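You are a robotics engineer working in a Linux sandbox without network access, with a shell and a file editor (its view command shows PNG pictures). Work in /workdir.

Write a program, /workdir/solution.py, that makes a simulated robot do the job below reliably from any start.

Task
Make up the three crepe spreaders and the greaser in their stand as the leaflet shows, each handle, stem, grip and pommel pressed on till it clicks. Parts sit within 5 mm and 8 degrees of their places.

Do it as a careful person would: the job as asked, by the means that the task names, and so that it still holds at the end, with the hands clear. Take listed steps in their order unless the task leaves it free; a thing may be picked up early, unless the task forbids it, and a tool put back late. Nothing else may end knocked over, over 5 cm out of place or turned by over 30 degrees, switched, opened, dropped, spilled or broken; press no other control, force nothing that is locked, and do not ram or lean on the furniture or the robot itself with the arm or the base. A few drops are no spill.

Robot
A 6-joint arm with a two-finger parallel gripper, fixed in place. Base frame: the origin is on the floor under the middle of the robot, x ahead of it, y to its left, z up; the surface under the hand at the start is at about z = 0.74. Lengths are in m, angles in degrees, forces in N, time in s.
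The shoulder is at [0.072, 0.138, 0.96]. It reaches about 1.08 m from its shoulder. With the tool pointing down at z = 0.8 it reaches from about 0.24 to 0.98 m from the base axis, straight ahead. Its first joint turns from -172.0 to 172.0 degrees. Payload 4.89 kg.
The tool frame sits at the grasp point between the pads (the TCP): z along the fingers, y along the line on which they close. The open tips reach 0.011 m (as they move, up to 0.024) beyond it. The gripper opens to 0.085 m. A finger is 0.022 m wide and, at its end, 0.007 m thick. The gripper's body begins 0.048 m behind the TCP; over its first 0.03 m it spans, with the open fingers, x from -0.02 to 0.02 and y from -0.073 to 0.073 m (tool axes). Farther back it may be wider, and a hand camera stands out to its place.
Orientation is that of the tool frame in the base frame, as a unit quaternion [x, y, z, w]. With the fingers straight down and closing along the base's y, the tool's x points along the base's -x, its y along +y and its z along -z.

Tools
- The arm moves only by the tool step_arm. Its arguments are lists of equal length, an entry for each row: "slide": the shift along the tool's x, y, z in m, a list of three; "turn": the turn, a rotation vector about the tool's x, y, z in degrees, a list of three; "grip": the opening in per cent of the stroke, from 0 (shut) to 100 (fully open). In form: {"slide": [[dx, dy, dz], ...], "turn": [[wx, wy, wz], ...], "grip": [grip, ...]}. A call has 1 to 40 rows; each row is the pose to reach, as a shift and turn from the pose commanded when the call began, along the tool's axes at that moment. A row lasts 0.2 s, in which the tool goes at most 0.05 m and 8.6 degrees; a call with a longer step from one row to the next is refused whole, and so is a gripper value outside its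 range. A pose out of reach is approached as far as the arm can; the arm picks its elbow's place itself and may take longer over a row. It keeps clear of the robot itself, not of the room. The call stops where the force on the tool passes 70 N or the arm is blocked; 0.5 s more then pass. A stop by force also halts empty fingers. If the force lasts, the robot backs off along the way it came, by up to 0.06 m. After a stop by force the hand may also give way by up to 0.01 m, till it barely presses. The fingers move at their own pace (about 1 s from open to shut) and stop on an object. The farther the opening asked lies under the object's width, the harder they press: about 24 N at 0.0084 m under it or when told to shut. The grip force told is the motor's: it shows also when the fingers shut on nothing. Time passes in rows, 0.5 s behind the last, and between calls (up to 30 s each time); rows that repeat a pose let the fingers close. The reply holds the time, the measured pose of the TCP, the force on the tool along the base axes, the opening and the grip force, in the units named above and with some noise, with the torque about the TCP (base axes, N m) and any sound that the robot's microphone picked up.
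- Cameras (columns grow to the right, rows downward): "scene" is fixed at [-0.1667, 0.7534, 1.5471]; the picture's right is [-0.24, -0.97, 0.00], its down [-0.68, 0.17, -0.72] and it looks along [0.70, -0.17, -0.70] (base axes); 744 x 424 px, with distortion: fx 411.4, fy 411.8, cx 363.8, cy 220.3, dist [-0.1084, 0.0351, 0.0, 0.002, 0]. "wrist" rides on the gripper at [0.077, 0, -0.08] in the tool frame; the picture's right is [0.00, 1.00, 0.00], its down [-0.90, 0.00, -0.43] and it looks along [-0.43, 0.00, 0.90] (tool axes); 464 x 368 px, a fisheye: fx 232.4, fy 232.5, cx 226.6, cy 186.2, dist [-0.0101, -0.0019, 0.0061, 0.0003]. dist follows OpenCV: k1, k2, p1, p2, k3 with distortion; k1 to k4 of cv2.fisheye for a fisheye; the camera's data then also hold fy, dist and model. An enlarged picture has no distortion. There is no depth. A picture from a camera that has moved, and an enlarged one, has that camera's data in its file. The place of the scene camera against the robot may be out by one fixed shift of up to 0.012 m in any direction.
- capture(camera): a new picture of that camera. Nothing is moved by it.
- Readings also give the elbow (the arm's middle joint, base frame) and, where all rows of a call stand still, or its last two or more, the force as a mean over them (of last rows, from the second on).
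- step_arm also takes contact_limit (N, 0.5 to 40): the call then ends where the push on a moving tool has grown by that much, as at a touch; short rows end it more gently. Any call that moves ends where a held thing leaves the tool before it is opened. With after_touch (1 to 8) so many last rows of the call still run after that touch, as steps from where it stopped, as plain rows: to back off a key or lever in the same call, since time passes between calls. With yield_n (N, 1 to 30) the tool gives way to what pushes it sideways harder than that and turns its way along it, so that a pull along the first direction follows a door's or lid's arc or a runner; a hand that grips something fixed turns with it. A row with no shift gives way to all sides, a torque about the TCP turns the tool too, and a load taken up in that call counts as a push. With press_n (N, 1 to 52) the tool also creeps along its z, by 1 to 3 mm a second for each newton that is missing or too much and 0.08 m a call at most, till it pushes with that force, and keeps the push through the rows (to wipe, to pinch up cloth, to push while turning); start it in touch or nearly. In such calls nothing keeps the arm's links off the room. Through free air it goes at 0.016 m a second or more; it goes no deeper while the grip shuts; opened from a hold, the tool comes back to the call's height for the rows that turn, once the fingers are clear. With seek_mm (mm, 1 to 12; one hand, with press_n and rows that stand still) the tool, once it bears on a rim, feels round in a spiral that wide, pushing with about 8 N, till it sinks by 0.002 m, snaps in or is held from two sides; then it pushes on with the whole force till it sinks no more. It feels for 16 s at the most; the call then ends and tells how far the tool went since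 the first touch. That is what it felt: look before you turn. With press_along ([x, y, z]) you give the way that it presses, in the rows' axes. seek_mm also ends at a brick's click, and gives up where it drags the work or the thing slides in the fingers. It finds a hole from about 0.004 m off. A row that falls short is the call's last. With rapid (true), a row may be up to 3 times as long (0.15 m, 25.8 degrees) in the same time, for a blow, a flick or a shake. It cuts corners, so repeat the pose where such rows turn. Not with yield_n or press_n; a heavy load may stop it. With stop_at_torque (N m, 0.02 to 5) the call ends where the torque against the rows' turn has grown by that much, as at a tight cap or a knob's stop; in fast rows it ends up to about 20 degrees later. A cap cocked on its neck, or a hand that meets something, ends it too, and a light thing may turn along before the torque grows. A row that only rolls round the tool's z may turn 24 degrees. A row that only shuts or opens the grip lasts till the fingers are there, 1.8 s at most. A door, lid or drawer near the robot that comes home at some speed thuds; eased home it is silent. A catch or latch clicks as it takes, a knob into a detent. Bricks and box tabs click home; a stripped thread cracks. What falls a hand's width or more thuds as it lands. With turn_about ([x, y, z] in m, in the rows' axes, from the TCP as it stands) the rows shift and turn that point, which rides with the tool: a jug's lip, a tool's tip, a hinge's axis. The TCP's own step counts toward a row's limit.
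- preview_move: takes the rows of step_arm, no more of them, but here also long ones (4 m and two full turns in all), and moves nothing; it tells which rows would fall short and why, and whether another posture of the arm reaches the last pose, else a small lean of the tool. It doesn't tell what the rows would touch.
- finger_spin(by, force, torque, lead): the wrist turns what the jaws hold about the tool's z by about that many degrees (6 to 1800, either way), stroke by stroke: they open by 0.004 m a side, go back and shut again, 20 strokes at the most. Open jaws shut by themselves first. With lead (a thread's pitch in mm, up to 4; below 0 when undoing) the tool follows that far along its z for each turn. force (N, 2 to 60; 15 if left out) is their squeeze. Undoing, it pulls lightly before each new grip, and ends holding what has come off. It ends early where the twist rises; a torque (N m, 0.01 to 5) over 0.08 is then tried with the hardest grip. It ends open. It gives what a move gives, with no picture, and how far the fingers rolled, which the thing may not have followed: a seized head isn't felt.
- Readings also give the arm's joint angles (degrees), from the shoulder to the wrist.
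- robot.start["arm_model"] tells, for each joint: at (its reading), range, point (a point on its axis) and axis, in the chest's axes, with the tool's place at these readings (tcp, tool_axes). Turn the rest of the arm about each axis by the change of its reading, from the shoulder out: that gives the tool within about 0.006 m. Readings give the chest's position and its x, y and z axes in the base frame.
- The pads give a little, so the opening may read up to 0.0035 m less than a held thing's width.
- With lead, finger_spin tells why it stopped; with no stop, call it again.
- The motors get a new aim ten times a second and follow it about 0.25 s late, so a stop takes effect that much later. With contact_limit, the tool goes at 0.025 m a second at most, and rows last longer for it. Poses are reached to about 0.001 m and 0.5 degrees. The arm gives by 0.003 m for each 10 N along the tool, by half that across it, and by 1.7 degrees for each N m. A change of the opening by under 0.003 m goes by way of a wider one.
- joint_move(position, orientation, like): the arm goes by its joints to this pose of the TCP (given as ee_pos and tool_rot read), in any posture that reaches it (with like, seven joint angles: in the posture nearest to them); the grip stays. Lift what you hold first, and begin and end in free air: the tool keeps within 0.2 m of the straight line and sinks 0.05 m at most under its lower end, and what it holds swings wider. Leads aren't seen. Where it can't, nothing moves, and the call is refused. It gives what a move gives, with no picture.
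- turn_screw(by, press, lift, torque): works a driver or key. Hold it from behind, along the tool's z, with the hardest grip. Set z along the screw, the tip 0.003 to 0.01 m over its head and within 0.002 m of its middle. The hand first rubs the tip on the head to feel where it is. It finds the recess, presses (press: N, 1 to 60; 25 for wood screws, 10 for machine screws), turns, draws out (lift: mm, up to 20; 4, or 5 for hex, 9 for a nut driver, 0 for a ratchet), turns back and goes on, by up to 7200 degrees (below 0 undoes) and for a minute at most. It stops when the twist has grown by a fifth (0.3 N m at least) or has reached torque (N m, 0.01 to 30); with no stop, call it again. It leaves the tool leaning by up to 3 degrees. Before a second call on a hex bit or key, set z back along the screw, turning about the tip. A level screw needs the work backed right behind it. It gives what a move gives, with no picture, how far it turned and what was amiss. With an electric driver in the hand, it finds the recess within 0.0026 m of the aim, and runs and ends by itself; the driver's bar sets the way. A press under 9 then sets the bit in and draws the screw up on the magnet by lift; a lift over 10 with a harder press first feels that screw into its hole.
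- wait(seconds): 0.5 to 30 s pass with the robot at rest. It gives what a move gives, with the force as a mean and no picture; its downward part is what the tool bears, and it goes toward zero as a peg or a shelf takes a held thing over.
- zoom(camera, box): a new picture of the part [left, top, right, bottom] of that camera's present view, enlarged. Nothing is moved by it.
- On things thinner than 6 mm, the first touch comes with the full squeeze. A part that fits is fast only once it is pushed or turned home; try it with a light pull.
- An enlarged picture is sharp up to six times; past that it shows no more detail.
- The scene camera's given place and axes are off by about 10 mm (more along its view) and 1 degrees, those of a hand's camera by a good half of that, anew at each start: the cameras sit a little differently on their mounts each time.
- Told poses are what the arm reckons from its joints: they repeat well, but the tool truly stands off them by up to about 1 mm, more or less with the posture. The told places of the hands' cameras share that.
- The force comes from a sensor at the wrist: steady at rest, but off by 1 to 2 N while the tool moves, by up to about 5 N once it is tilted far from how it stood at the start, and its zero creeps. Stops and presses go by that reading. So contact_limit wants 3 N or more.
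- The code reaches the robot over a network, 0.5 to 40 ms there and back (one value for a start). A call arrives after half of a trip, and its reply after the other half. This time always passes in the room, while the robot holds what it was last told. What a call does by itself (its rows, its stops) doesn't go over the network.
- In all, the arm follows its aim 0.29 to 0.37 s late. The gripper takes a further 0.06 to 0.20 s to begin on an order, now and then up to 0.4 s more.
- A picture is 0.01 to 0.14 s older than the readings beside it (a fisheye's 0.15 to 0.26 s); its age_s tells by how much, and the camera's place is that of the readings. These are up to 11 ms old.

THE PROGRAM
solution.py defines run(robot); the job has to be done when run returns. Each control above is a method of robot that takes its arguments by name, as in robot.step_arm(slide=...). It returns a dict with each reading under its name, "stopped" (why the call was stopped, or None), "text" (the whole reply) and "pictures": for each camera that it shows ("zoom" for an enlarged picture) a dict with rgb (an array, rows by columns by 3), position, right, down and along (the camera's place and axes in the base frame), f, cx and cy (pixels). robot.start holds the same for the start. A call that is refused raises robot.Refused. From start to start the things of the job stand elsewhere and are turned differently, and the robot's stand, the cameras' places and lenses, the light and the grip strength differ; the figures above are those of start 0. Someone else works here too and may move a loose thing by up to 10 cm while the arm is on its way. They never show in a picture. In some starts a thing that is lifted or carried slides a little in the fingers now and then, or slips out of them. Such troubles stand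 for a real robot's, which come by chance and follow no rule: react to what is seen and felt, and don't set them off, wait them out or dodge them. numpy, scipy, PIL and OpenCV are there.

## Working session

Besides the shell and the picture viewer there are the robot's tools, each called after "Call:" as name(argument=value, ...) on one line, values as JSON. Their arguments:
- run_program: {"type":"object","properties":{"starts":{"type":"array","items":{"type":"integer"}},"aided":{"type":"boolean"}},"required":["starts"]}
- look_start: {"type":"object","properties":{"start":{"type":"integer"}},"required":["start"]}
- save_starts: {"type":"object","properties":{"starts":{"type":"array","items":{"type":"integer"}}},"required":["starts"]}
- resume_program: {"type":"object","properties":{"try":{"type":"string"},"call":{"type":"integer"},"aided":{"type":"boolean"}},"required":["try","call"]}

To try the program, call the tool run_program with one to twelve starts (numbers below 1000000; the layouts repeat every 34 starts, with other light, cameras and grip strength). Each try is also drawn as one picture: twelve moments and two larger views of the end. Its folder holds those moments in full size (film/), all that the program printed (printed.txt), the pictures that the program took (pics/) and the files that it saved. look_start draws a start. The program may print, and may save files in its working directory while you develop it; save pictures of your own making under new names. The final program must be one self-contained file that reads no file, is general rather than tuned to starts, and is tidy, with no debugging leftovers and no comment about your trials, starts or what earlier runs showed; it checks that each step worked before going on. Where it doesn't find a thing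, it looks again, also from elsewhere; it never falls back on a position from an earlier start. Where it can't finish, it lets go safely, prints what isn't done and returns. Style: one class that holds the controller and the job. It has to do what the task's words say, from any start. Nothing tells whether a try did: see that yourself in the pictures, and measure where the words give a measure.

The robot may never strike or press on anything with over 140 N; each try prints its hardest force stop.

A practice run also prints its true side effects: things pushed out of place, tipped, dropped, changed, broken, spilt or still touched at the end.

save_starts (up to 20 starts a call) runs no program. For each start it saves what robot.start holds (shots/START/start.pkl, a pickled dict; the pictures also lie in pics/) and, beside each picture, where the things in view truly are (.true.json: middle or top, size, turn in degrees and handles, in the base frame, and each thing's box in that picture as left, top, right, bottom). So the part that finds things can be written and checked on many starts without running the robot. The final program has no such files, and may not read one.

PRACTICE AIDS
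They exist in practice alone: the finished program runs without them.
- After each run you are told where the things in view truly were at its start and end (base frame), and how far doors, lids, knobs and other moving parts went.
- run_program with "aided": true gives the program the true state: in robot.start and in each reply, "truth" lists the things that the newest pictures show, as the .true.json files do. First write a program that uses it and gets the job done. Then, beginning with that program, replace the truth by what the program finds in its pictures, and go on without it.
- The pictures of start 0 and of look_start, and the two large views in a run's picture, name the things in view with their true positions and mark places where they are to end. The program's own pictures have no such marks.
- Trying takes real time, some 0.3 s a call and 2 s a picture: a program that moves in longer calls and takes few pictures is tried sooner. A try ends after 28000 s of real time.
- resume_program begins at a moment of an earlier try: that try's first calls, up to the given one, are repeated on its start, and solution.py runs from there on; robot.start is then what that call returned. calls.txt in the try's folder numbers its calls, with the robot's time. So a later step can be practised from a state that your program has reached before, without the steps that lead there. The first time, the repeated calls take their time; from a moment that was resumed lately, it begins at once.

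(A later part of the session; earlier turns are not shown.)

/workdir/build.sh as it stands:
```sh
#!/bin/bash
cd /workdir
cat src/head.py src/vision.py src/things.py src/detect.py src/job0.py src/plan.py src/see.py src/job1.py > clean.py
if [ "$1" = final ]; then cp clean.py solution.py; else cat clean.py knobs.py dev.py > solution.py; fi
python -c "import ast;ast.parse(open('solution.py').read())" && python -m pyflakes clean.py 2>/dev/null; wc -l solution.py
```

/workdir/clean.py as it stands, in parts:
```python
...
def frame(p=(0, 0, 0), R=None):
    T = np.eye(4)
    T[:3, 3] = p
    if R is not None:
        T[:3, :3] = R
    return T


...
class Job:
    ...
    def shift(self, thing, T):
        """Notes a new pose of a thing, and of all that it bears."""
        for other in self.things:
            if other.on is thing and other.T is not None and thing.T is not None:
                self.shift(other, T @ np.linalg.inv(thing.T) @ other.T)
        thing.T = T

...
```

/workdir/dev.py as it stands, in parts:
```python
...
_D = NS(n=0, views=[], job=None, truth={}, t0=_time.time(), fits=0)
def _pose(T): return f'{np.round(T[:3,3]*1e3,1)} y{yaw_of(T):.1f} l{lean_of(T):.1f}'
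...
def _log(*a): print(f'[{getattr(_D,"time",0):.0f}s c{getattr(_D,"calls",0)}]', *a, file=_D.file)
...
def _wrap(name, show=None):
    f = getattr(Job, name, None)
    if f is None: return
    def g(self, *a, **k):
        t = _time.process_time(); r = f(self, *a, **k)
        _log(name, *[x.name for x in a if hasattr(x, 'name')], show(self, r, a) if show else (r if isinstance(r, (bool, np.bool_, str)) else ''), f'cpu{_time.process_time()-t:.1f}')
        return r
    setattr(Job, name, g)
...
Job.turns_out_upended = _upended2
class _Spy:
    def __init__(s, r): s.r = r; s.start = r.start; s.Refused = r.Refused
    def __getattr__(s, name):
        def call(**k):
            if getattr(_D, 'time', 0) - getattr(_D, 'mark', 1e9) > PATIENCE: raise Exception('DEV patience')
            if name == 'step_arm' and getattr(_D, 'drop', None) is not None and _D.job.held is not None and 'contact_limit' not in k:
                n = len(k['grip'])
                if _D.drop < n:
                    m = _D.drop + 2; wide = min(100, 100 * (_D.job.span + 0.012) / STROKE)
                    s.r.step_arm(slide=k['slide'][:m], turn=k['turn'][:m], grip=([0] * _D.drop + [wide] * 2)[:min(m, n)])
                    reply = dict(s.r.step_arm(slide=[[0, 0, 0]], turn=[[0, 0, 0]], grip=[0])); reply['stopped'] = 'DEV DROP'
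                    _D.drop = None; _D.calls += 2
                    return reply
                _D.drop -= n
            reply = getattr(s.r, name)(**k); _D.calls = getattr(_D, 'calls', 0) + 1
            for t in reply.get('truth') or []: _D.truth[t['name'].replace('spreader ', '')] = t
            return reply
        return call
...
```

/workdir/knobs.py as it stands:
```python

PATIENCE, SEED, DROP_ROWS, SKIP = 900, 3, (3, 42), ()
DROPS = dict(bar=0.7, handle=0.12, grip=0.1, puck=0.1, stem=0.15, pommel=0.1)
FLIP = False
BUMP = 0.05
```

```bash
cd /workdir && cat src/see.py
```

```text
    # ------------------------------------------------------------ looking

    def view_of(self, picture):
        """A picture of the hand's camera, with the corrected place of that camera and a mask of the hand."""
        rgb = picture['rgb'].astype(np.float32)
        self.T = place_of(picture) @ np.linalg.inv(self.lens)
        if self.table is None:
            self.table = table_tint(rgb)
        view = NS(told=place_of(picture), T=place_of(picture) @ self.mount, f=picture['f'], dist=None, rgb=rgb,
                  centre=np.array([picture['cx'], picture['cy']]), table=self.table, tint=None)
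        hand = [cloud for play in (-0.003, 0.002) for cloud in hand_clouds(np.clip(self.width + play, 0, STROKE))]
        view.hand = paint(view, [carry(self.T, cloud) for cloud in hand], 2)
        return view

    def look(self, points, margin):
        """An enlarged picture of the hand's camera that takes in some points with a margin (m)."""
        q = carry(np.linalg.inv(self.T @ self.lens @ self.mount), np.reshape(points, (-1, 3)))
        depth = np.maximum(q[:, 2:], 0.3 * np.linalg.norm(q, axis=1)[:, None])
        low, high = ((q[:, :2] - margin) / depth).min(0), ((q[:, :2] + margin) / depth).max(0)
        spare = np.maximum(0.12 - (high - low) / 2, 0)
        low, high = np.clip(low - spare, -1.1, 0.7), np.clip(high + spare, -0.7, 1.1)
        boxes = []
        for corners in (np.array([low, high]), np.array([[low[0], high[1]], [high[0], low[1]]])):
            r = np.linalg.norm(corners, axis=1)[:, None] + 1e-9
            uv = corners / r * np.arctan(r) * self.fisheye['f'] + [self.fisheye['cx'], self.fisheye['cy']]
            boxes.append(np.clip([uv.min(0), uv.max(0)], 0, self.fisheye['rgb'].shape[1::-1]))
        box = min(boxes, key=lambda corners: np.ptp(corners, axis=0).max())
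        reply = self.robot.zoom(camera='wrist', box=[int(v) for v in box.ravel()])
        return self.view_of(reply['pictures']['zoom'])

    def azimuth(self, point):
        return np.degrees(np.arctan2(point[1] - self.arm.pivot[1], point[0] - self.arm.pivot[0]))

    def spot(self, azimuth, radius):
        return np.r_[(self.arm.pivot + turn(UP, azimuth)[:, 0] * radius)[:2], self.table_z]

    def open_table(self, point, radius):
        """The share of a ring round a point that has been seen as table top."""
        ring = np.r_[point[:2], self.table_z] + turn(UP, np.arange(0, 360, 30))[:, :, 0] * radius
        return np.any([sample(top, project(view, ring)) > 0.5 for view, top in self.overviews], 0).mean()

    def face(self, point, distance, headings, slopes):
        """Brings the camera to look at a point from the first free one of some sides; tells whether it got there."""
        for slope, heading in product(slopes, headings):
            R, opening = tool_axes(heading, slope - 12), None if self.held else STROKE
            pose = frame(point - tool_axes(heading, slope)[:, 2] * distance - R @ self.lens[:3, 3], R)
            if self.room(pose[None], self.balls(opening), self.solids())[0] > 0.015 and self.travel(pose, opening):
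                return True
        return False

    def over_stand(self, thing, T):
        """Whether all of a thing is over the stand's top."""
        corners = carry(np.linalg.inv(self.stand.T) @ T, thing.cloud)
        return thing is not self.stand and bool((abs(corners[:, :2]) < self.stand.cloud.max(0)[:2]).all())

    def over_rack(self, thing, T):
        """Whether a thing stands in the rack or lies on it."""
        if thing is self.rack or self.rack.T is None:
            return False
        middle = carry(np.linalg.inv(self.rack.T) @ T, thing.middle)
        return bool((abs(middle[:2]) < self.rack.cloud.max(0)[:2] + 0.005).all())

    def floor_of(self, thing, T=None):
        """The height below which a thing may be sunk in what it stands in."""
        T, on = thing.T if T is None else T, thing.on
        if on is None and self.over_stand(thing, T):
            on = self.stand
        if on is None or on.T is None or thing.kind in ('grip', 'pommel'):
            return -np.inf
        return min(carry(on.T, UP * on.height)[2] + 0.001, carry(T, thing.cloud)[:, 2].max() - 0.005)

    def covers(self, view, thing, T):
        """The pieces of other things that may hide a thing in a picture."""
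        foot = max(self.floor_of(thing, T), carry(T, thing.cloud)[:, 2].min())
        far = np.linalg.norm(carry(T, thing.middle)[:2] - view.T[:2, 3])
        pieces = clouds_of(self.held, self.T @ self.hold) if self.held not in (None, thing) else []
        for other in self.things:
            flush = thing.kind == 'puck' and other.on is thing
            if other.T is not None and not flush and not any(other is skip for skip in (thing, thing.on, self.held)):
                nearer = np.linalg.norm(carry(other.T, other.middle)[:2] - view.T[:2, 3]) < far + 0.005
                for cloud in clouds_of(other, floor=self.floor_of(other)):
                    if cloud[:, 2].max() > foot + 0.002 and (nearer or cloud[:, 2].min() > foot + 0.005):
                        pieces.append(cloud)
        return pieces

    def blends(self, thing):
        """The pieces of other things against which a wooden part's edges cannot be told."""
        if thing.colour != 'wood':
            return []
        return [cloud for other in self.things if other.colour == 'wood' and other.T is not None
                and other is not thing for cloud in clouds_of(other, floor=self.floor_of(other))]

    def hiders(self, view, thing, T):
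        """The pieces of other things that hide a thing's edges; the rack's wood is darker than the parts'."""
        return self.covers(view, thing, T) + ([] if self.over_rack(thing, T) else self.blends(thing))

    def shift(self, thing, T):
        """Notes a new pose of a thing, and of all that it bears."""
        for other in self.things:
            if other.on is thing and other.T is not None and thing.T is not None:
                self.shift(other, T @ np.linalg.inv(thing.T) @ other.T)
        thing.T = T

    def examine(self, view, thing, T, reach, rise=0.0003, lean=0.2):
        """Fits a thing that stands near T, and rates the fit."""
        covers, floor = self.covers(view, thing, T), self.floor_of(thing, T)
        unclear = covers + self.blends(thing)
        spin = 0 if thing.round and abs(T[2, 2]) > 0.98 else np.degrees(reach / min(0.07, 0.7 * np.ptp(thing.cloud)))
        about = frame(T[:3, 3]) if thing.on is not None else None
        result = fit([(view, self.hiders(view, thing, T))], thing, T, [reach, reach, rise, lean, lean, spin], reach,
                     floor, about)
        result.fill, result.shown = agreement(view, thing, result.T, unclear, floor)
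        if result.shown < 0.3 and result.count > 80 and self.over_rack(thing, T):
            result.fill, result.shown = result.share - 0.3, 0.3
        result.hole = hollow(view, thing, result.T, unclear) if result.shown else 0.0
        if result.shown and thing.on is not None and thing.on.hole:
            result.hole = -max(hollow(view, thing.on, thing.on.T, covers), 0)
        least = 0.8 if thing is self.stand else 0.4 if thing.colour == 'steel' and thing.on is None else 0.55
        coloured = result.fill > 0.3 or thing.on is not None or (thing is self.stand and not result.shown)
        result.good = result.share > least and result.count > 40 and coloured
        return result

    def measure(self, thing, view=None, reach=0.005, **slack):
        """Looks at a thing where it is believed to be and notes its pose; tells whether it was there."""
        view = view or self.look(np.concatenate(clouds_of(thing, floor=self.floor_of(thing))), 0.012)
        for span in (reach, 2.5 * reach):
            result = self.examine(view, thing, thing.T, span, **slack)
            if result.good:
                self.shift(thing, result.T)
                return True
        return False

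    def turns_out_upended(self, part):
        """Sees whether the puck, whose two faces are much alike, lies the other way up than believed, and notes it."""
        if part.kind != 'puck' or abs(part.T[2, 2]) < 0.98:
            return False
        radius = face_radius(self.look(carry(part.T, part.cloud), 0.012), part)
        if radius is None or (radius > PUCK_FACE) == (part.T[2, 2] > 0):
            return False
        part.T, part.on = upended(part, part.T), None
        return True

    # ------------------------------------------------------------ finding things

    def guess_stand(self):
        """Where the fixed camera sees the stand, or None."""
        picture = self.robot.capture(camera='scene')['pictures']['scene']
        rgb = picture['rgb'].astype(np.float32)
        view = NS(T=place_of(picture), f=picture['f'], centre=np.array([picture['cx'], picture['cy']]), rgb=rgb,
                  dist=picture['dist'], table=table_tint(rgb), hand=np.zeros(rgb.shape[:2], np.uint8), tint=None)
        T = spot_stand(view, self.arm.pivot, 1.1, self.table_z) if view.table is not None else None
        return None if T is None else T[:3, 3]

    def find_stand(self):
        guesses = [self.guess_stand()] + [self.spot(azimuth, 0.65) for azimuth in (0, 30, -30, 60, -60, 90, -90)]
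        for point in guesses:
            if point is None or not self.face(point, 0.52, [self.azimuth(point)], (15, 25, 35)):
                continue
            view = self.look(point, 0.3)
            T = spot_stand(view, point, 0.3, self.table_z) if view.table is not None else None
            if T is not None:
                angles = yaw_of(T) + np.add.outer([0, 180], np.arange(-12, 13, 3)).ravel()
                T = match_stand(view, T[:3, 3], 0.04, self.table_z, angles)
            if T is not None:
                self.shift(self.stand, T)
                if self.measure(self.stand, self.look(carry(T, self.stand.cloud), 0.02), rise=0.02, lean=2):
                    T = self.stand.T
                    self.shift(self.stand, frame([*T[:2, 3], self.table_z], turn(UP, yaw_of(T))))
                    return
        raise RuntimeError('the stand was not found')

    def track_stand(self):
        """Looks for the stand from farther off, in case it has been moved with all that it bears."""
        before, centre = self.stand.T, self.stand.T[:3, 3]
        self.slide(raised(self.T, self.table_z + 0.3 - self.T[2, 3]), 0.02)
        for turned in (0, 60, -60):
            if not self.face(centre, 0.55, [self.azimuth(centre) + turned], (15, 25, 35)):
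                continue
            view, guesses = self.look(centre, 0.3), [before]
            rough = spot_stand(view, centre, 0.33, self.table_z)
            if rough is not None:
                rough = min(rough @ SPINS[[0, 24]], key=lambda T: apart(before, T)[1])
                guesses += [rough @ frame([x, y, 0]) for x, y in product((0, -0.02, 0.02), repeat=2)]
            for T in guesses:
                self.shift(self.stand, T)
                if self.measure(self.stand, view, 0.008):
                    return
            self.shift(self.stand, before)

    def find_leaflet(self):
        """Finds the leaflet, which is the one tall thing in the hand's way."""
        for side in (0, 25, -25):
            azimuth = self.azimuth(self.stand.T[:3, 3]) + side
            point = self.spot(azimuth, 0.98) + UP * 0.08
            if not self.face(point, 0.72, [azimuth], (48, 40)):
                continue
            view = self.look(point, 0.45)
            T = match_leaflet(view, point, 0.4, self.table_z, azimuth)
            if T is not None:
                results = [fit([(view, [])], self.leaflet, T @ frame([shift, 0, 0]), [0.02, 0.02, 0.01, 1, 1, 5], 0.02)
                           for shift in (0, -0.04, 0.04, -0.08, 0.08)]
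                best = max(results, key=lambda result: result.share)
                if best.share > 0.6:
                    self.leaflet.T = frame([*best.T[:2, 3], self.table_z], turn(UP, yaw_of(best.T)))
                    return
        raise RuntimeError('the leaflet was not found')

    def calibrate(self):
        """Finds how the hand's camera really sits, from views of the stand from all round."""
        stand, sights = self.stand, []
        centre = carry(stand.T, UP * STAND_TOP)
        sides = [(0, 38, 0.36), (75, 30, 0.34), (140, 12, 0.3), (0, 12, 0.46), (-140, 12, 0.3), (-75, 30, 0.34),
                 (0, 12, 0.31), (40, 20, 0.4), (-40, 20, 0.4), (100, 12, 0.33), (-100, 12, 0.33)]
        for heading, slope, far in sides:
            if len(sights) == 7:
                break
            if not self.face(centre, far, self.azimuth(centre) + heading * np.array([1, 0.85]), (slope, slope - 8)):
                continue
            view = self.look(carry(stand.T, stand.cloud), 0.02)
            T = match_stand(view, centre, 0.05, self.table_z, yaw_of(stand.T) + np.arange(-4, 5, 2))
            result = fit([(view, [])], stand, T, [0.01, 0.01, 0.02, 2, 2, 3], 0.008) if T is not None else None
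            if result and result.share > 0.55:
                found = edges(view, stand, result.T, 0.001, view.hand)
                sights.append((view, carry(np.linalg.inv(result.T), found.points[found.good]),
                               found.at[found.good], found.normals[found.good]))
        if len(sights) < 4:
            raise RuntimeError('the stand was not seen well enough to gauge the camera')

        def poses(x):
            return nudged(np.eye(4), x[:6], np.zeros(3)), nudged(stand.T, np.r_[x[6:9], 0, 0, x[9]], stand.T[:3, 3])

        def misfit(x):
            mount, T = poses(x)
            errors = [x / [0.02, 0.02, 0.02, 0.03, 0.03, 0.03, 0.1, 0.1, 0.001, 0.3]]
            for view, points, at, normals in sights:
                view.T = view.told @ mount
                errors.append(((project(view, carry(T, points)) - at) * normals).sum(1))
            return np.concatenate(errors)

        x = least_squares(misfit, np.zeros(10), loss='soft_l1', f_scale=0.5, x_scale=1e-3).x
        self.mount, stand.T = poses(x)
        self.table_z = stand.T[2, 3]

    def loose(self):
        """The things that stand free on the table, or have yet to be found."""
        return [thing for thing in [self.rack] + self.parts if thing.on is None and thing is not self.held]

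    def forget(self, thing, doubts=1):
        """Notes that a thing is not where it was believed to be; from two doubts on, it may also have fallen over."""
        thing.last_seen, thing.last_axis = carry(thing.T, thing.middle), thing.T[:3, 2]
        thing.doubts += doubts
        for other in self.things:
            if other.on is thing:
                other.T, other.last_seen = None, thing.last_seen
        thing.T, thing.on, thing.home = None, None, False

    def accounted(self, view, colour=None):
        """The mask of the hand and of the known things but the stand; or of those that can pass for a colour."""
        alike = GREYS if colour in GREYS else (colour,)
        known = [thing for thing in self.things if thing.T is not None and thing is not self.held
                 and thing is not self.stand and (colour is None or thing.colour in alike or thing is self.leaflet)]
        clouds = [cloud for thing in known for cloud in clouds_of(thing, floor=self.floor_of(thing))]
        if colour is None or colour in GREYS:
            clouds.append(carry(self.stand.T, LETTERING))
        return paint(view, clouds, 2) | view.hand

    def strange(self, view, colour):
        """Marks the colour wherever no known thing accounts for it."""
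        image = colour_map(view, colour)
        if colour == 'steel':
            # The stand's sheen passes for dull steel.
            image = np.where(paint(view, clouds_of(self.stand), 2), colour_map(view, 'pale'), image)
        known = self.accounted(view, colour)
        if colour == 'wood' and self.rack.T is not None:
            # A part that lies on the rack is lighter than the rack's top.
            top = paint(view, clouds_of(self.rack, floor=self.table_z + self.rack.height - 0.002), -2) > 0
            shade = view.tint[..., 2]
            if top.any():
                racked = paint(view, [cloud for part in self.parts if part.on is self.rack and part.T is not None
                                      for cloud in clouds_of(part)], 3)
                known[top & (shade > np.median(shade[top]) + 0.2) & (racked + view.hand == 0)] = 0
        return image * (1 - known)

    def patches(self, view, sought):
        """Each strange patch of colour on the table: which of the sought things it may be, and its corners."""
        known = paint(view, [cloud for thing in self.things if thing.T is not None and thing is not self.leaflet
                             for cloud in clouds_of(thing)], 2)
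        backdrop = np.maximum(colour_map(view, 'table'), known)
        for colour in dict.fromkeys(thing.colour for thing in sought):
            for blob in sorted(blobs(self.strange(view, colour) > 0.5), key=lambda blob: -blob.area):
                rows, columns = np.nonzero(blob.mask)
                points = np.array([ground(view, pixel, self.table_z + 0.018)
                                   for pixel in product((columns.min(), columns.max()), (rows.min(), rows.max()))])
                size = np.sqrt(blob.area) * np.linalg.norm(points.mean(0) - view.T[:3, 3]) / view.f
                things = [thing for thing in sought if thing.colour == colour and 0.5 < size / thing.size < 3.2]
                border = (cv2.dilate(blob.mask.astype(np.uint8), np.ones((13, 13))) > blob.mask) & (view.hand == 0)
                if not things or backdrop[border].mean() < 0.5 or self.strange(view, colour)[blob.mask].mean() < 0.4:
                    continue
                first = things[0]
                if first.kind in ('grip', 'pommel', 'puck'):
                    T = frame(ground(view, blob.middle, self.table_z + first.middle[2]) - first.middle)
                    if agreement(view, first, T)[0] < (0.3 if first.T is None else 0.5):
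                        continue
                yield things, points, blob.mask[[0, -1]].any() or blob.mask[:, [0, -1]].any()

    def notice(self, view):
        """Brings what is known of the things that stand on the table in line with a wide picture."""
        for thing in self.loose():
            if thing.T is not None:
                fill, shown = agreement(view, thing, thing.T, self.covers(view, thing, thing.T))
                if shown > 0.6 and fill < 0.25:
                    self.forget(thing)
        standing = [thing for thing in self.loose()
                    if thing is self.rack or (thing.doubts < 2 and not rack_seats(thing))]
        for things, points, cut in self.patches(view, standing):
            self.identify(self.look(points, 0.1 if cut else 0.025), things, points)

    def identify(self, view, things, points):
        """Finds out which things stand upright in a patch of colour between some points, and where."""
        centre, radius = points.mean(0), np.ptp(points[:, :2], axis=0).max() / 2
        while things:
            results = []
            for thing in things:
                T = self.guess(view, thing, centre, radius)
                result = None if T is None else self.examine(view, thing, T, 0.006)
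                least = 0.55 if thing.kind in ('pommel', 'rack') else 0.72
                if result and result.share > least and result.fill > 0.55 and result.shown > 0.8 and result.hole >= 0:
                    results.append((result.share + result.fill + result.hole, thing, result.T))
            if not results:
                return
            _, thing, T = max(results, key=lambda result: result[0])
            self.shift(thing, T)
            things = [other for other in things if other is not thing]

    def guess(self, view, thing, centre, radius):
        """Roughly where near centre a thing stands upright, or None."""
        image = self.strange(view, thing.colour)
        if thing is self.rack:
            image = np.maximum(image, self.strange(view, 'steel'))
        if not thing.round:
            return match_box(view, image, thing, centre, radius, self.table_z)
        found = blobs(cv2.morphologyEx(image, cv2.MORPH_CLOSE, np.ones((5, 5))) > 0.5)
        places = [ground(view, blob.middle, self.table_z + thing.middle[2])
                  for blob in sorted(found, key=lambda blob: -blob.area)]
        return next((frame(place - thing.middle) for place in places
                     if np.linalg.norm(place - centre) < radius + 0.02), None)

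    def read_rack(self):
        """Looks at the rack from the side to tell which handle stands in which hole."""
        rack = self.rack
        racked = [part for part in self.parts if part.on is rack]
        centre = carry(rack.T, UP * 0.07)
        sides = sorted(yaw_of(rack.T) + np.array([90, -90, 60, -60, 120, -120]),
                       key=lambda heading: abs(wrap(heading - self.azimuth(centre))))
        for side in sides:
            if all(part.T is not None for part in racked):
                return
            if not self.face(centre, 0.42, [side], (45, 35, 25)):
                continue
            view = self.look(carry(rack.T, np.r_[rack.cloud, [UP * 0.2]]), 0.02)
            looks = [self.examine(view, rack, rack.T @ frame(X * x), 0.004) for x in np.linspace(-0.024, 0.024, 7)]
            rack.T = max(looks, key=lambda look: look.share).T
            layouts = []
            for T, seats in product(rack.T @ SPINS[[0, 24]], product(*map(rack_seats, racked))):
                if len({seat[0, 3] for seat in seats}) == len(seats):
                    fills = [agreement(view, part, T @ seat, (), T[2, 3] + rack.height)[0]
                             for part, seat in zip(racked, seats)]
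                    layouts.append((sum(fills), T, seats))
            _, rack.T, seats = max(layouts, key=lambda layout: layout[0])
            for part, seat in zip(racked, seats):
                part.T = rack.T @ seat
            for part in [part for part in racked if not self.measure(part, view, 0.002, lean=3)]:
                part.T = None
        for part in racked:
            if part.T is None:
                part.on = None

    def seats_for(self, part):
        """The free seats that a part can stand in, its own first: each with the thing that it belongs to."""
        seats = [(part.base, self.seat_of(part))] if part.base is self.stand or part.base.home else []
        taken = [other.T[:2, 3] for other in self.parts if other.on is self.rack and other.T is not None]
        for T in [self.rack.T @ seat for seat in rack_seats(part) if self.rack.T is not None]:
            if all(np.linalg.norm(T[:2, 3] - place) > 0.02 for place in taken):
                seats.append((self.rack, T))
        return seats

    def settled(self, part, T):
        """What a part that is seen at T stands in (None: nothing), and its pose set true to what it rests on."""
        for on, seat in self.seats_for(part):
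            off = T[:3, 3] - seat[:3, 3]
            if lean_of(T) < 12 and np.hypot(*off[:2]) < 0.007 and -0.005 < off[2] < part.depth - 0.004:
                return on, raised(T, -min(off[2], 0) if on is part.base else -off[2])
        R, middle = squared(part, T[:3, :3]), carry(T, part.middle)
        poses = [resting(part, R, np.r_[middle[:2], self.table_z + z])
                 for z in (0, self.rack.height if self.over_rack(part, T) else STAND_TOP)]
        near = [pose for pose in poses if abs(carry(pose, part.middle)[2] - middle[2]) < 0.004]
        return None, near[0] if near else frame(middle - R @ part.middle, R)

    def study(self, parts, points):
        """Looks at a patch from several sides to find out which part it is and how it lies."""
        if not parts:
            return
        centre = points.mean(0)
        margin = max(np.ptp(part.cloud) for part in parts) / 2 + 0.03
        views = []
        for turned, slope in ((130, 36), (65, 40), (0, 14), (0, 46), (-65, 40), (-130, 36)):
            if self.face(centre, 0.42, self.azimuth(centre) + turned + np.array([0, -20, 20]), (slope, slope - 12)):
                views.append(self.look(np.r_[points, [centre + UP * margin]], margin))
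        if len(views) > 2:
            self.recognise(parts, views, centre, np.ptp(points[:, :2], axis=0).max() / 2)

    def likely_poses(self, part, views, centre, radius):
        """Poses that a part near centre may have: as its patches suggest, at rest in the same place, or in a seat."""
        sights = []
        for view in views:
            patches, hidden = self.strange(view, part.colour), self.accounted(view)
            # What is far too large for the part is the room behind it.
            largest = (3 * part.size * view.f / np.linalg.norm(centre - view.T[:3, 3])) ** 2
            for blob in blobs(patches > 0.5, largest):
                patches[blob.mask], hidden[blob.mask] = 0, 1
            sights.append((view, patches, hidden))
        matches = match_solid(sights, part, centre, radius, self.table_z)
        # A thin part is easily matched too far along its length.
        steps = (4 if part.kind == 'handle' else 1, 1, 1) if rack_seats(part) else (0, 0, 0)
        poses = [T @ frame(UP * 0.012 * step) for match, count in zip(matches, steps)
                 for T in (match, upended(part, match)) for step in range(-count, count + 1)]
        middle = carry(matches[0], part.middle)
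        for R in part.rests if part.round and part.kind != 'handle' else []:
            for heading in (0,) if abs(R[2, 2]) > 0.99 else range(0, 360, 20):
                poses.append(frame(middle - turn(UP, heading) @ R @ part.middle, turn(UP, heading) @ R))
        return poses + [raised(T, rise) for _, T in self.seats_for(part) for rise in (0, 0.005)
                        if np.linalg.norm((T[:3, 3] - centre)[:2]) < radius + 0.04]

    def recognise(self, parts, views, centre, radius):
        """Notes which of some parts the pictures show near centre, if any, and how it lies."""
        results = []
        for part in parts:
            for T in self.likely_poses(part, views, centre, radius):
                part.on, T = self.settled(part, T)
                T = fit([(view, self.hiders(view, part, T)) for view in views], part, T, [0.005] * 3 + [15] * 3, 0.004,
                        self.floor_of(part, T)).T
                part.on, T = self.settled(part, T)
                looks = [self.examine(view, part, T, 0.0015) for view in views]
                share, fill, hole = np.average([(look.share, look.fill, look.hole) for look in looks], 0,
                                               [look.count * (look.shown > 0) + 1e-6 for look in looks])
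                value = share + fill + hole / 2
                if share > 0.45 and fill > 0.4 and value > 1 and sum(look.count for look in looks) > 100:
                    grounded = abs(carry(T, part.cloud)[:, 2].min() - self.table_z) < 0.001
                    value += 4 * np.ptp(part.cloud) + 0.15 * (part.on is not None) + 0.08 * grounded
                    results.append((value + 0.1 * (part.kind == 'puck') * T[:3, 2] @ part.last_axis, part, part.on, T))
                part.on = None
        if results:
            _, part, part.on, part.T = max(results, key=lambda result: result[0])

    def survey(self, wanted, near=None):
        """Looks over the table, from other sides too, till the wanted things are found."""
        middle = self.azimuth(self.stand.T[:3, 3])
        spots = [self.spot(middle + side, radius) for side, radius in
                 ((30, 0.58), (28, 0.86), (0, 0.86), (-28, 0.86), (-30, 0.58), (0, 0.45))]
        sights = []
        if near is not None:
            spots.sort(key=lambda spot: np.linalg.norm(spot - near))
            sights = [(np.r_[near[:2], self.table_z], turned) for turned in (0, 60)]
        for point, turned in sights + [(spot, turned) for turned in (0, 70, -70) for spot in spots]:
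            if all(thing.T is not None for thing in wanted):
                return
            if not self.face(point, 0.5, self.azimuth(point) + turned * np.array([1, 0.5]), (15, 25, 35, 5)):
                continue
            view = self.look(point, 0.28)
            self.overviews.append((view, colour_map(view, 'table')))
            self.notice(view)
            if self.rack.T is not None:
                self.read_rack()
            lost = [part for part in self.parts if part.T is None and (near is not None or turned)]
            leads = sorted(self.patches(view, lost), key=lambda lead: np.linalg.norm(lead[1].mean(0) - point))
            for parts, points, _ in leads:
                self.study([part for part in parts if part.T is None and part.on is None], points)
        missing = [thing.name for thing in wanted if thing.T is None]
        if missing:
            raise RuntimeError('not found: ' + ', '.join(missing))

    def search(self, part):
        """Finds a part again that has been lost: first where it was last seen, then everywhere."""
        if part.T is None and part.on is None and part.doubts > 1:
            self.study([part], np.r_[part.last_seen[:2], self.table_z + 0.04] + np.outer([-0.05, 0.05], [1, 1, 0]))
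        self.survey([part], part.last_seen)
```

```bash
cd /workdir && cat >> knobs.py <<'E'
SHIFT = 0.5
E
python - <<'E'
s=open('dev.py').read()
s=s.replace("class _Spy:", """_insert = Job.insert
def _insert2(self, part):
    if SHIFT and part.kind == 'bar' and not hasattr(_D, 'shifted') and sum(p.home for p in self.parts) == 1:
        _D.shifted = 1
        if _D.rng.uniform() < SHIFT:
            _log('DEV LIE stand shifted'); self.shift(self.stand, frame([0.03, -0.035, 0]) @ self.stand.T)
    return _insert(self, part)
Job.insert = _insert2
_wrap('track_stand', lambda s, r, a: _pose(s.stand.T))
class _Spy:""",1)
open('dev.py','w').write(s)
E
./build.sh; cp -r src src_v24
```

```text
2144 solution.py
```

Call:
run_program(starts=[59,20,116,117,118,119], aided=true)

```text
start 59: the program ran to its end; ended at 1325 s after 590 calls; force stops 0; side effects: none; picture: runs/028_start59/film.png
truly, at the start (base frame, m): spreader stand middle [0.625, 0.482, 0.756], turned 168.0 degrees; short spreader bar middle [0.723, 0.816, 0.76], turned 121.0 degrees; medium spreader bar middle [0.722, 0.679, 0.76], turned -100.0 degrees; long spreader bar middle [0.523, 0.714, 0.76], turned -97.0 degrees; felt puck middle [0.617, 0.249, 0.754], turned -30.0 degrees; short spreader handle middle [0.719, 0.148, 0.81], turned -95.0 degrees; red grip middle [0.914, 0.057, 0.757], turned -176.0 degrees; medium spreader handle middle [0.729, 0.263, 0.822], turned -95.0 degrees; green grip middle [0.59, 0.171, 0.757], turned 22.0 degrees; long spreader handle middle [0.724, 0.206, 0.835], turned -95.0 degrees; blue grip middle [0.534, 0.269, 0.757], turned -130.0 degrees; greaser stem middle [0.714, 0.086, 0.797], turned -95.0 degrees; black pommel middle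 [0.436, 0.243, 0.756], turned 175.0 degrees; drilled block middle [0.721, 0.174, 0.758], turned -95.0 degrees
truly, at the end (base frame, m): spreader stand middle [0.625, 0.482, 0.756], turned 168.0 degrees; short spreader bar middle [0.734, 0.452, 0.774], turned 168.0 degrees; medium spreader bar middle [0.668, 0.466, 0.774], turned -12.0 degrees; long spreader bar middle [0.603, 0.48, 0.774], turned -12.0 degrees; felt puck middle [0.527, 0.496, 0.775], turned -13.0 degrees; short spreader handle middle [0.734, 0.452, 0.842], turned -76.0 degrees; red grip middle [0.734, 0.452, 0.895], turned -137.0 degrees; medium spreader handle middle [0.668, 0.466, 0.854], turned -80.0 degrees; green grip middle [0.668, 0.466, 0.92], turned 40.0 degrees; long spreader handle middle [0.603, 0.48, 0.867], turned -168.0 degrees; blue grip middle [0.603, 0.48, 0.945], turned -112.0 degrees; greaser stem middle [0.527, 0.496, 0.81], turned -58.0 degrees; black pommel middle [0.527, 0.496, 0.848], turned -166.0 degrees
Looking again: the medium bar slipped out of the fingers.
Looking again: the short bar slipped out of the fingers.
Looking again: the short bar slipped out of the fingers.
Looking again: the short bar slipped out of the fingers.
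Looking again: the short bar slipped out of the fingers.
Looking again: the short bar slipped out of the fingers.
Looking again: the long handle slipped out of the fingers.
The spreaders and the greaser are made up.
real 1783 cpu 108 views 202

start 20: the program ran to its end; ended at 713 s after 361 calls; force stops 0; side effects: none; picture: runs/028_start20/film.png
truly, at the start (base frame, m): spreader stand middle [0.533, 0.618, 0.756], turned -46.0 degrees; short spreader bar middle [0.293, 0.833, 0.76], turned -110.0 degrees; medium spreader bar middle [0.29, 0.571, 0.76], turned -45.0 degrees; long spreader bar middle [0.175, 0.549, 0.76], turned -59.0 degrees; felt puck middle [0.526, 0.347, 0.754], turned 168.0 degrees; short spreader handle middle [0.717, 0.341, 0.81], turned -34.0 degrees; red grip middle [0.816, 0.474, 0.757], turned -127.0 degrees; medium spreader handle middle [0.621, 0.406, 0.822], turned -34.0 degrees; green grip middle [0.84, 0.254, 0.757], turned -20.0 degrees; long spreader handle middle [0.669, 0.373, 0.835], turned -34.0 degrees; blue grip middle [0.48, 0.409, 0.757], turned -72.0 degrees; greaser stem middle [0.769, 0.307, 0.797], turned -34.0 degrees; black pommel middle [0.609, 0.205, 0.756], turned -22.0 degrees; drilled block middle [0.695, 0.356, 0.758], turned -34.0 degrees
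truly, at the end (base frame, m): spreader stand middle [0.533, 0.618, 0.756], turned -46.0 degrees; short spreader bar middle [0.458, 0.701, 0.774], turned -46.0 degrees; medium spreader bar middle [0.506, 0.653, 0.774], turned -46.0 degrees; long spreader bar middle [0.552, 0.606, 0.774], turned -46.0 degrees; felt puck middle [0.606, 0.552, 0.775], turned 152.0 degrees; short spreader handle middle [0.458, 0.701, 0.842], turned 22.0 degrees; red grip middle [0.458, 0.701, 0.895], turned -70.0 degrees; medium spreader handle middle [0.506, 0.653, 0.854], turned -46.0 degrees; green grip middle [0.505, 0.653, 0.92], turned 62.0 degrees; long spreader handle middle [0.552, 0.606, 0.867], turned -7.0 degrees; blue grip middle [0.552, 0.606, 0.945], turned -34.0 degrees; greaser stem middle [0.606, 0.552, 0.81], turned -46.0 degrees; black pommel middle [0.606, 0.552, 0.848], turned -30.0 degrees
Looking again: the medium bar slipped out of the fingers.
Looking again: the hand ran into something.
Looking again: the short bar slipped out of the fingers.
The spreaders and the greaser are made up.
real 921 cpu 36 views 124

start 116: the program ran to its end; ended at 963 s after 456 calls; force stops 0; side effects: none; picture: runs/028_start116/film.png
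truly, at the start (base frame, m): spreader stand middle [0.552, 0.495, 0.756], turned -45.0 degrees; short spreader bar middle [0.381, 0.755, 0.76], turned -81.0 degrees; medium spreader bar middle [0.404, 0.671, 0.76], turned -46.0 degrees; long spreader bar middle [0.227, 0.769, 0.76], turned -145.0 degrees; felt puck middle [0.379, 0.384, 0.754], turned 171.0 degrees; short spreader handle middle [0.828, 0.288, 0.81], turned -34.0 degrees; red grip middle [0.674, 0.206, 0.757], turned 152.0 degrees; medium spreader handle middle [0.732, 0.352, 0.822], turned -34.0 degrees; green grip middle [0.667, 0.286, 0.757], turned -85.0 degrees; long spreader handle middle [0.78, 0.32, 0.835], turned -34.0 degrees; blue grip middle [0.74, 0.544, 0.757], turned 70.0 degrees; greaser stem middle [0.88, 0.253, 0.797], turned -34.0 degrees; black pommel middle [0.701, 0.158, 0.756], turned -171.0 degrees
truly, at the end (base frame, m): spreader stand middle [0.552, 0.495, 0.756], turned -45.0 degrees; short spreader bar middle [0.476, 0.579, 0.774], turned -45.0 degrees; medium spreader bar middle [0.524, 0.531, 0.774], turned -45.0 degrees; long spreader bar middle [0.571, 0.483, 0.774], turned 135.0 degrees; felt puck middle [0.625, 0.429, 0.775], turned 142.0 degrees; short spreader handle middle [0.476, 0.579, 0.842], turned 169.0 degrees; red grip middle [0.476, 0.579, 0.895], turned 162.0 degrees; medium spreader handle middle [0.524, 0.531, 0.854], turned -44.0 degrees; green grip middle [0.524, 0.531, 0.92], turned -100.0 degrees; long spreader handle middle [0.571, 0.483, 0.867], turned -15.0 degrees; blue grip middle [0.571, 0.483, 0.945], turned 70.0 degrees; greaser stem middle [0.625, 0.429, 0.81], turned -35.0 degrees; black pommel middle [0.625, 0.429, 0.848], turned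 -170.0 degrees
Looking again: the long bar slipped out of the fingers.
Looking again: the hand ran into something.
Looking again: the medium bar slipped out of the fingers.
Looking again: the short bar slipped out of the fingers.
Looking again: the short handle slipped out of the fingers.
Looking again: the greaser stem slipped out of the fingers.
The spreaders and the greaser are made up.
real 1227 cpu 74 views 160

start 117: the program ran to its end; ended at 688 s after 362 calls; force stops 0; side effects: none; picture: runs/028_start117/film.png
truly, at the start (base frame, m): spreader stand middle [0.55, 0.582, 0.756], turned -58.0 degrees; short spreader bar middle [0.454, 0.798, 0.76], turned -60.0 degrees; medium spreader bar middle [0.28, 0.654, 0.76], turned -35.0 degrees; long spreader bar middle [0.203, 0.717, 0.76], turned -60.0 degrees; felt puck middle [0.722, 0.171, 0.754], turned 154.0 degrees; short spreader handle middle [0.83, 0.353, 0.81], turned -46.0 degrees; red grip middle [0.957, 0.327, 0.757], turned 74.0 degrees; medium spreader handle middle [0.749, 0.436, 0.822], turned -46.0 degrees; green grip middle [0.688, 0.26, 0.757], turned -149.0 degrees; long spreader handle middle [0.789, 0.394, 0.835], turned -46.0 degrees; blue grip middle [0.418, 0.399, 0.757], turned -99.0 degrees; greaser stem middle [0.873, 0.308, 0.797], turned -46.0 degrees; black pommel middle [0.626, 0.355, 0.756], turned 107.0 degrees
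truly, at the end (base frame, m): spreader stand middle [0.55, 0.582, 0.756], turned -58.0 degrees; short spreader bar middle [0.496, 0.68, 0.774], turned -58.0 degrees; medium spreader bar middle [0.531, 0.622, 0.774], turned -58.0 degrees; long spreader bar middle [0.567, 0.566, 0.774], turned -58.0 degrees; felt puck middle [0.607, 0.501, 0.775], turned -136.0 degrees; short spreader handle middle [0.496, 0.68, 0.842], turned 2.0 degrees; red grip middle [0.496, 0.68, 0.895], turned 31.0 degrees; medium spreader handle middle [0.531, 0.622, 0.854], turned 1.0 degrees; green grip middle [0.531, 0.622, 0.92], turned -79.0 degrees; long spreader handle middle [0.567, 0.566, 0.867], turned -29.0 degrees; blue grip middle [0.567, 0.566, 0.945], turned -96.0 degrees; greaser stem middle [0.607, 0.501, 0.81], turned 16.0 degrees; black pommel middle [0.607, 0.501, 0.848], turned 71.0 degrees
Looking again: the long bar slipped out of the fingers.
Looking again: the medium bar slipped out of the fingers.
Looking again: the hand ran into something.
The spreaders and the greaser are made up.
real 920 cpu 34 views 122

start 118: the program ran to its end; ended at 916 s after 443 calls; force stops 0; side effects: none; picture: runs/028_start118/film.png
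truly, at the start (base frame, m): spreader stand middle [0.609, 0.284, 0.756], turned 134.0 degrees; short spreader bar middle [0.375, 0.708, 0.76], turned -98.0 degrees; medium spreader bar middle [0.374, 0.403, 0.76], turned -41.0 degrees; long spreader bar middle [0.563, 0.595, 0.76], turned -137.0 degrees; felt puck middle [0.779, 0.104, 0.754], turned -103.0 degrees; short spreader handle middle [0.895, 0.229, 0.81], turned -45.0 degrees; red grip middle [0.682, 0.451, 0.757], turned -158.0 degrees; medium spreader handle middle [0.813, 0.311, 0.822], turned -45.0 degrees; green grip middle [0.909, 0.102, 0.757], turned -30.0 degrees; long spreader handle middle [0.854, 0.27, 0.835], turned -45.0 degrees; blue grip middle [0.921, 0.3, 0.757], turned -111.0 degrees; greaser stem middle [0.939, 0.186, 0.797], turned -45.0 degrees; black pommel middle [0.955, 0.067, 0.756], turned -91.0 degrees
truly, at the end (base frame, m): spreader stand middle [0.609, 0.284, 0.756], turned 134.0 degrees; short spreader bar middle [0.681, 0.199, 0.774], turned -46.0 degrees; medium spreader bar middle [0.635, 0.247, 0.774], turned -46.0 degrees; long spreader bar middle [0.589, 0.296, 0.774], turned -46.0 degrees; felt puck middle [0.538, 0.35, 0.775], turned -99.0 degrees; short spreader handle middle [0.681, 0.199, 0.842], turned -35.0 degrees; red grip middle [0.682, 0.199, 0.895], turned 174.0 degrees; medium spreader handle middle [0.635, 0.247, 0.854], turned -54.0 degrees; green grip middle [0.635, 0.247, 0.92], turned 43.0 degrees; long spreader handle middle [0.589, 0.296, 0.867], turned -38.0 degrees; blue grip middle [0.589, 0.296, 0.945], turned -135.0 degrees; greaser stem middle [0.538, 0.35, 0.81], turned -47.0 degrees; black pommel middle [0.538, 0.35, 0.848],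 turned -85.0 degrees
Looking again: the long bar slipped out of the fingers.
Looking again: the long bar slipped out of the fingers.
Looking again: the hand ran into something.
Looking again: the medium bar slipped out of the fingers.
Looking again: the short bar slipped out of the fingers.
The spreaders and the greaser are made up.
real 1162 cpu 57 views 152

start 119: the program ran to its end; ended at 659 s after 361 calls; force stops 0; side effects: none; picture: runs/028_start119/film.png
truly, at the start (base frame, m): spreader stand middle [0.777, -0.333, 0.756], turned -135.0 degrees; short spreader bar middle [0.904, -0.107, 0.76], turned -137.0 degrees; medium spreader bar middle [0.853, -0.139, 0.76], turned -142.0 degrees; long spreader bar middle [0.98, -0.081, 0.76], turned 21.0 degrees; felt puck middle [0.399, -0.447, 0.754], turned -53.0 degrees; short spreader handle middle [0.541, -0.55, 0.81], turned -135.0 degrees; red grip middle [0.601, -0.762, 0.757], turned 155.0 degrees; medium spreader handle middle [0.624, -0.469, 0.822], turned -135.0 degrees; green grip middle [0.48, -0.669, 0.757], turned 114.0 degrees; long spreader handle middle [0.583, -0.509, 0.835], turned -135.0 degrees; blue grip middle [0.325, -0.586, 0.757], turned 35.0 degrees; greaser stem middle [0.497, -0.593, 0.797], turned -135.0 degrees; black pommel middle [0.459, -0.201, 0.756], turned 173.0 degrees
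truly, at the end (base frame, m): spreader stand middle [0.777, -0.333, 0.756], turned -135.0 degrees; short spreader bar middle [0.86, -0.257, 0.774], turned -135.0 degrees; medium spreader bar middle [0.813, -0.306, 0.774], turned -135.0 degrees; long spreader bar middle [0.766, -0.352, 0.774], turned 45.0 degrees; felt puck middle [0.713, -0.407, 0.775], turned 8.0 degrees; short spreader handle middle [0.859, -0.257, 0.842], turned -82.0 degrees; red grip middle [0.859, -0.257, 0.895], turned -137.0 degrees; medium spreader handle middle [0.813, -0.306, 0.854], turned -89.0 degrees; green grip middle [0.813, -0.305, 0.92], turned -110.0 degrees; long spreader handle middle [0.766, -0.352, 0.867], turned -119.0 degrees; blue grip middle [0.766, -0.352, 0.945], turned 73.0 degrees; greaser stem middle [0.713, -0.407, 0.81], turned -74.0 degrees; black pommel middle [0.713, -0.407, 0.848], turned 128.0 degrees
Looking again: the long bar slipped out of the fingers.
Looking again: the medium bar slipped out of the fingers.
Looking again: the hand ran into something.
The spreaders and the greaser are made up.
real 897 cpu 31 views 120
```

```bash
cd /workdir; grep -H -A8 "DEV LIE" runs/028_*/log.txt | cut -c1-220 | head -70; grep -H track_stand runs/028_*/log.txt
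```

```text
runs/028_start117/log.txt:[189s c96] DEV LIE stand shifted
runs/028_start117/log.txt-[194s c98] TRUTH SLID medium bar [26.92 38.68 18.17]
runs/028_start117/log.txt-[194s c98]     [466.3 635.1 835.7] y-138.1 l179.5 F [-0.2, 0.0, -0.3] w 0.0 DEV DROP 
runs/028_start117/log.txt-[194s c98] forget medium bar  cpu0.0
runs/028_start117/log.txt-[194s c98] SAY Looking again: the medium bar slipped out of the fingers.
runs/028_start117/log.txt-[194s c98] DEV BUMP None
runs/028_start117/log.txt-[202s c99] TRUTH LET GO medium bar [421. 645. 792.] [ 18. 150.  40.]
runs/028_start117/log.txt-[205s c100] SAY Looking again: the hand ran into something.
runs/028_start117/log.txt-          v48 medium bar share 0.95/154 fill 0.86 shown 1.00 hole 1.00 good True up [-0.  0.  1.]
--
runs/028_start119/log.txt:[181s c94] DEV LIE stand shifted
runs/028_start119/log.txt-[185s c96]   v45 fit medium bar 1.00/150 [ 835.  -375.2  820.5] y135.2 l0.5 d[-0.13  0.01  0.69] a0.2 err[0.11 0.61 0.49]
runs/028_start119/log.txt-[185s c96] gauge_hold True hold [ 0.1   0.32 45.55] axis [ -0.54  -0.14 -57.3 ] cpu0.0
runs/028_start119/log.txt-[185s c97]   v46 fit stand 0.33/223 [ 809.4 -367.   739.3] y-134.3 l0.1 d[2.   0.48 0.08] a0.4 err[ 32.35 -33.98  -0.69]
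runs/028_start119/log.txt-          v46 stand share 0.33/223 fill 0.45 shown 0.64 hole 0.00 good False up [-0.  0.  1.]
runs/028_start119/log.txt-[185s c97]   v46 fit stand 0.53/239 [ 809.9 -364.4  739.2] y-134.9 l0.1 d[ 2.57  3.12 -0.02] a0.2 err[ 32.93 -31.35  -0.79]
runs/028_start119/log.txt-          v46 stand share 0.53/239 fill 0.49 shown 0.64 hole 0.00 good False up [-0.  0.  1.]
runs/028_start119/log.txt-[185s c98]   v47 fit stand 0.52/297 [ 810.6 -365.   739.3] y-134.7 l0.1 d[3.21 2.48 0.07] a0.1 err[ 33.57 -31.98  -0.7 ]
runs/028_start119/log.txt-          v47 stand share 0.52/297 fill 0.52 shown 0.85 hole 0.00 good False up [0. 0. 1.]
runs/028_start117/log.txt:[260s c127] track_stand [550.4 581.7 739.6] y-57.9 l0.0 cpu0.2
runs/028_start119/log.txt:[232s c120] track_stand [ 777.  -333.   739.1] y-134.7 l0.0 cpu0.2
```

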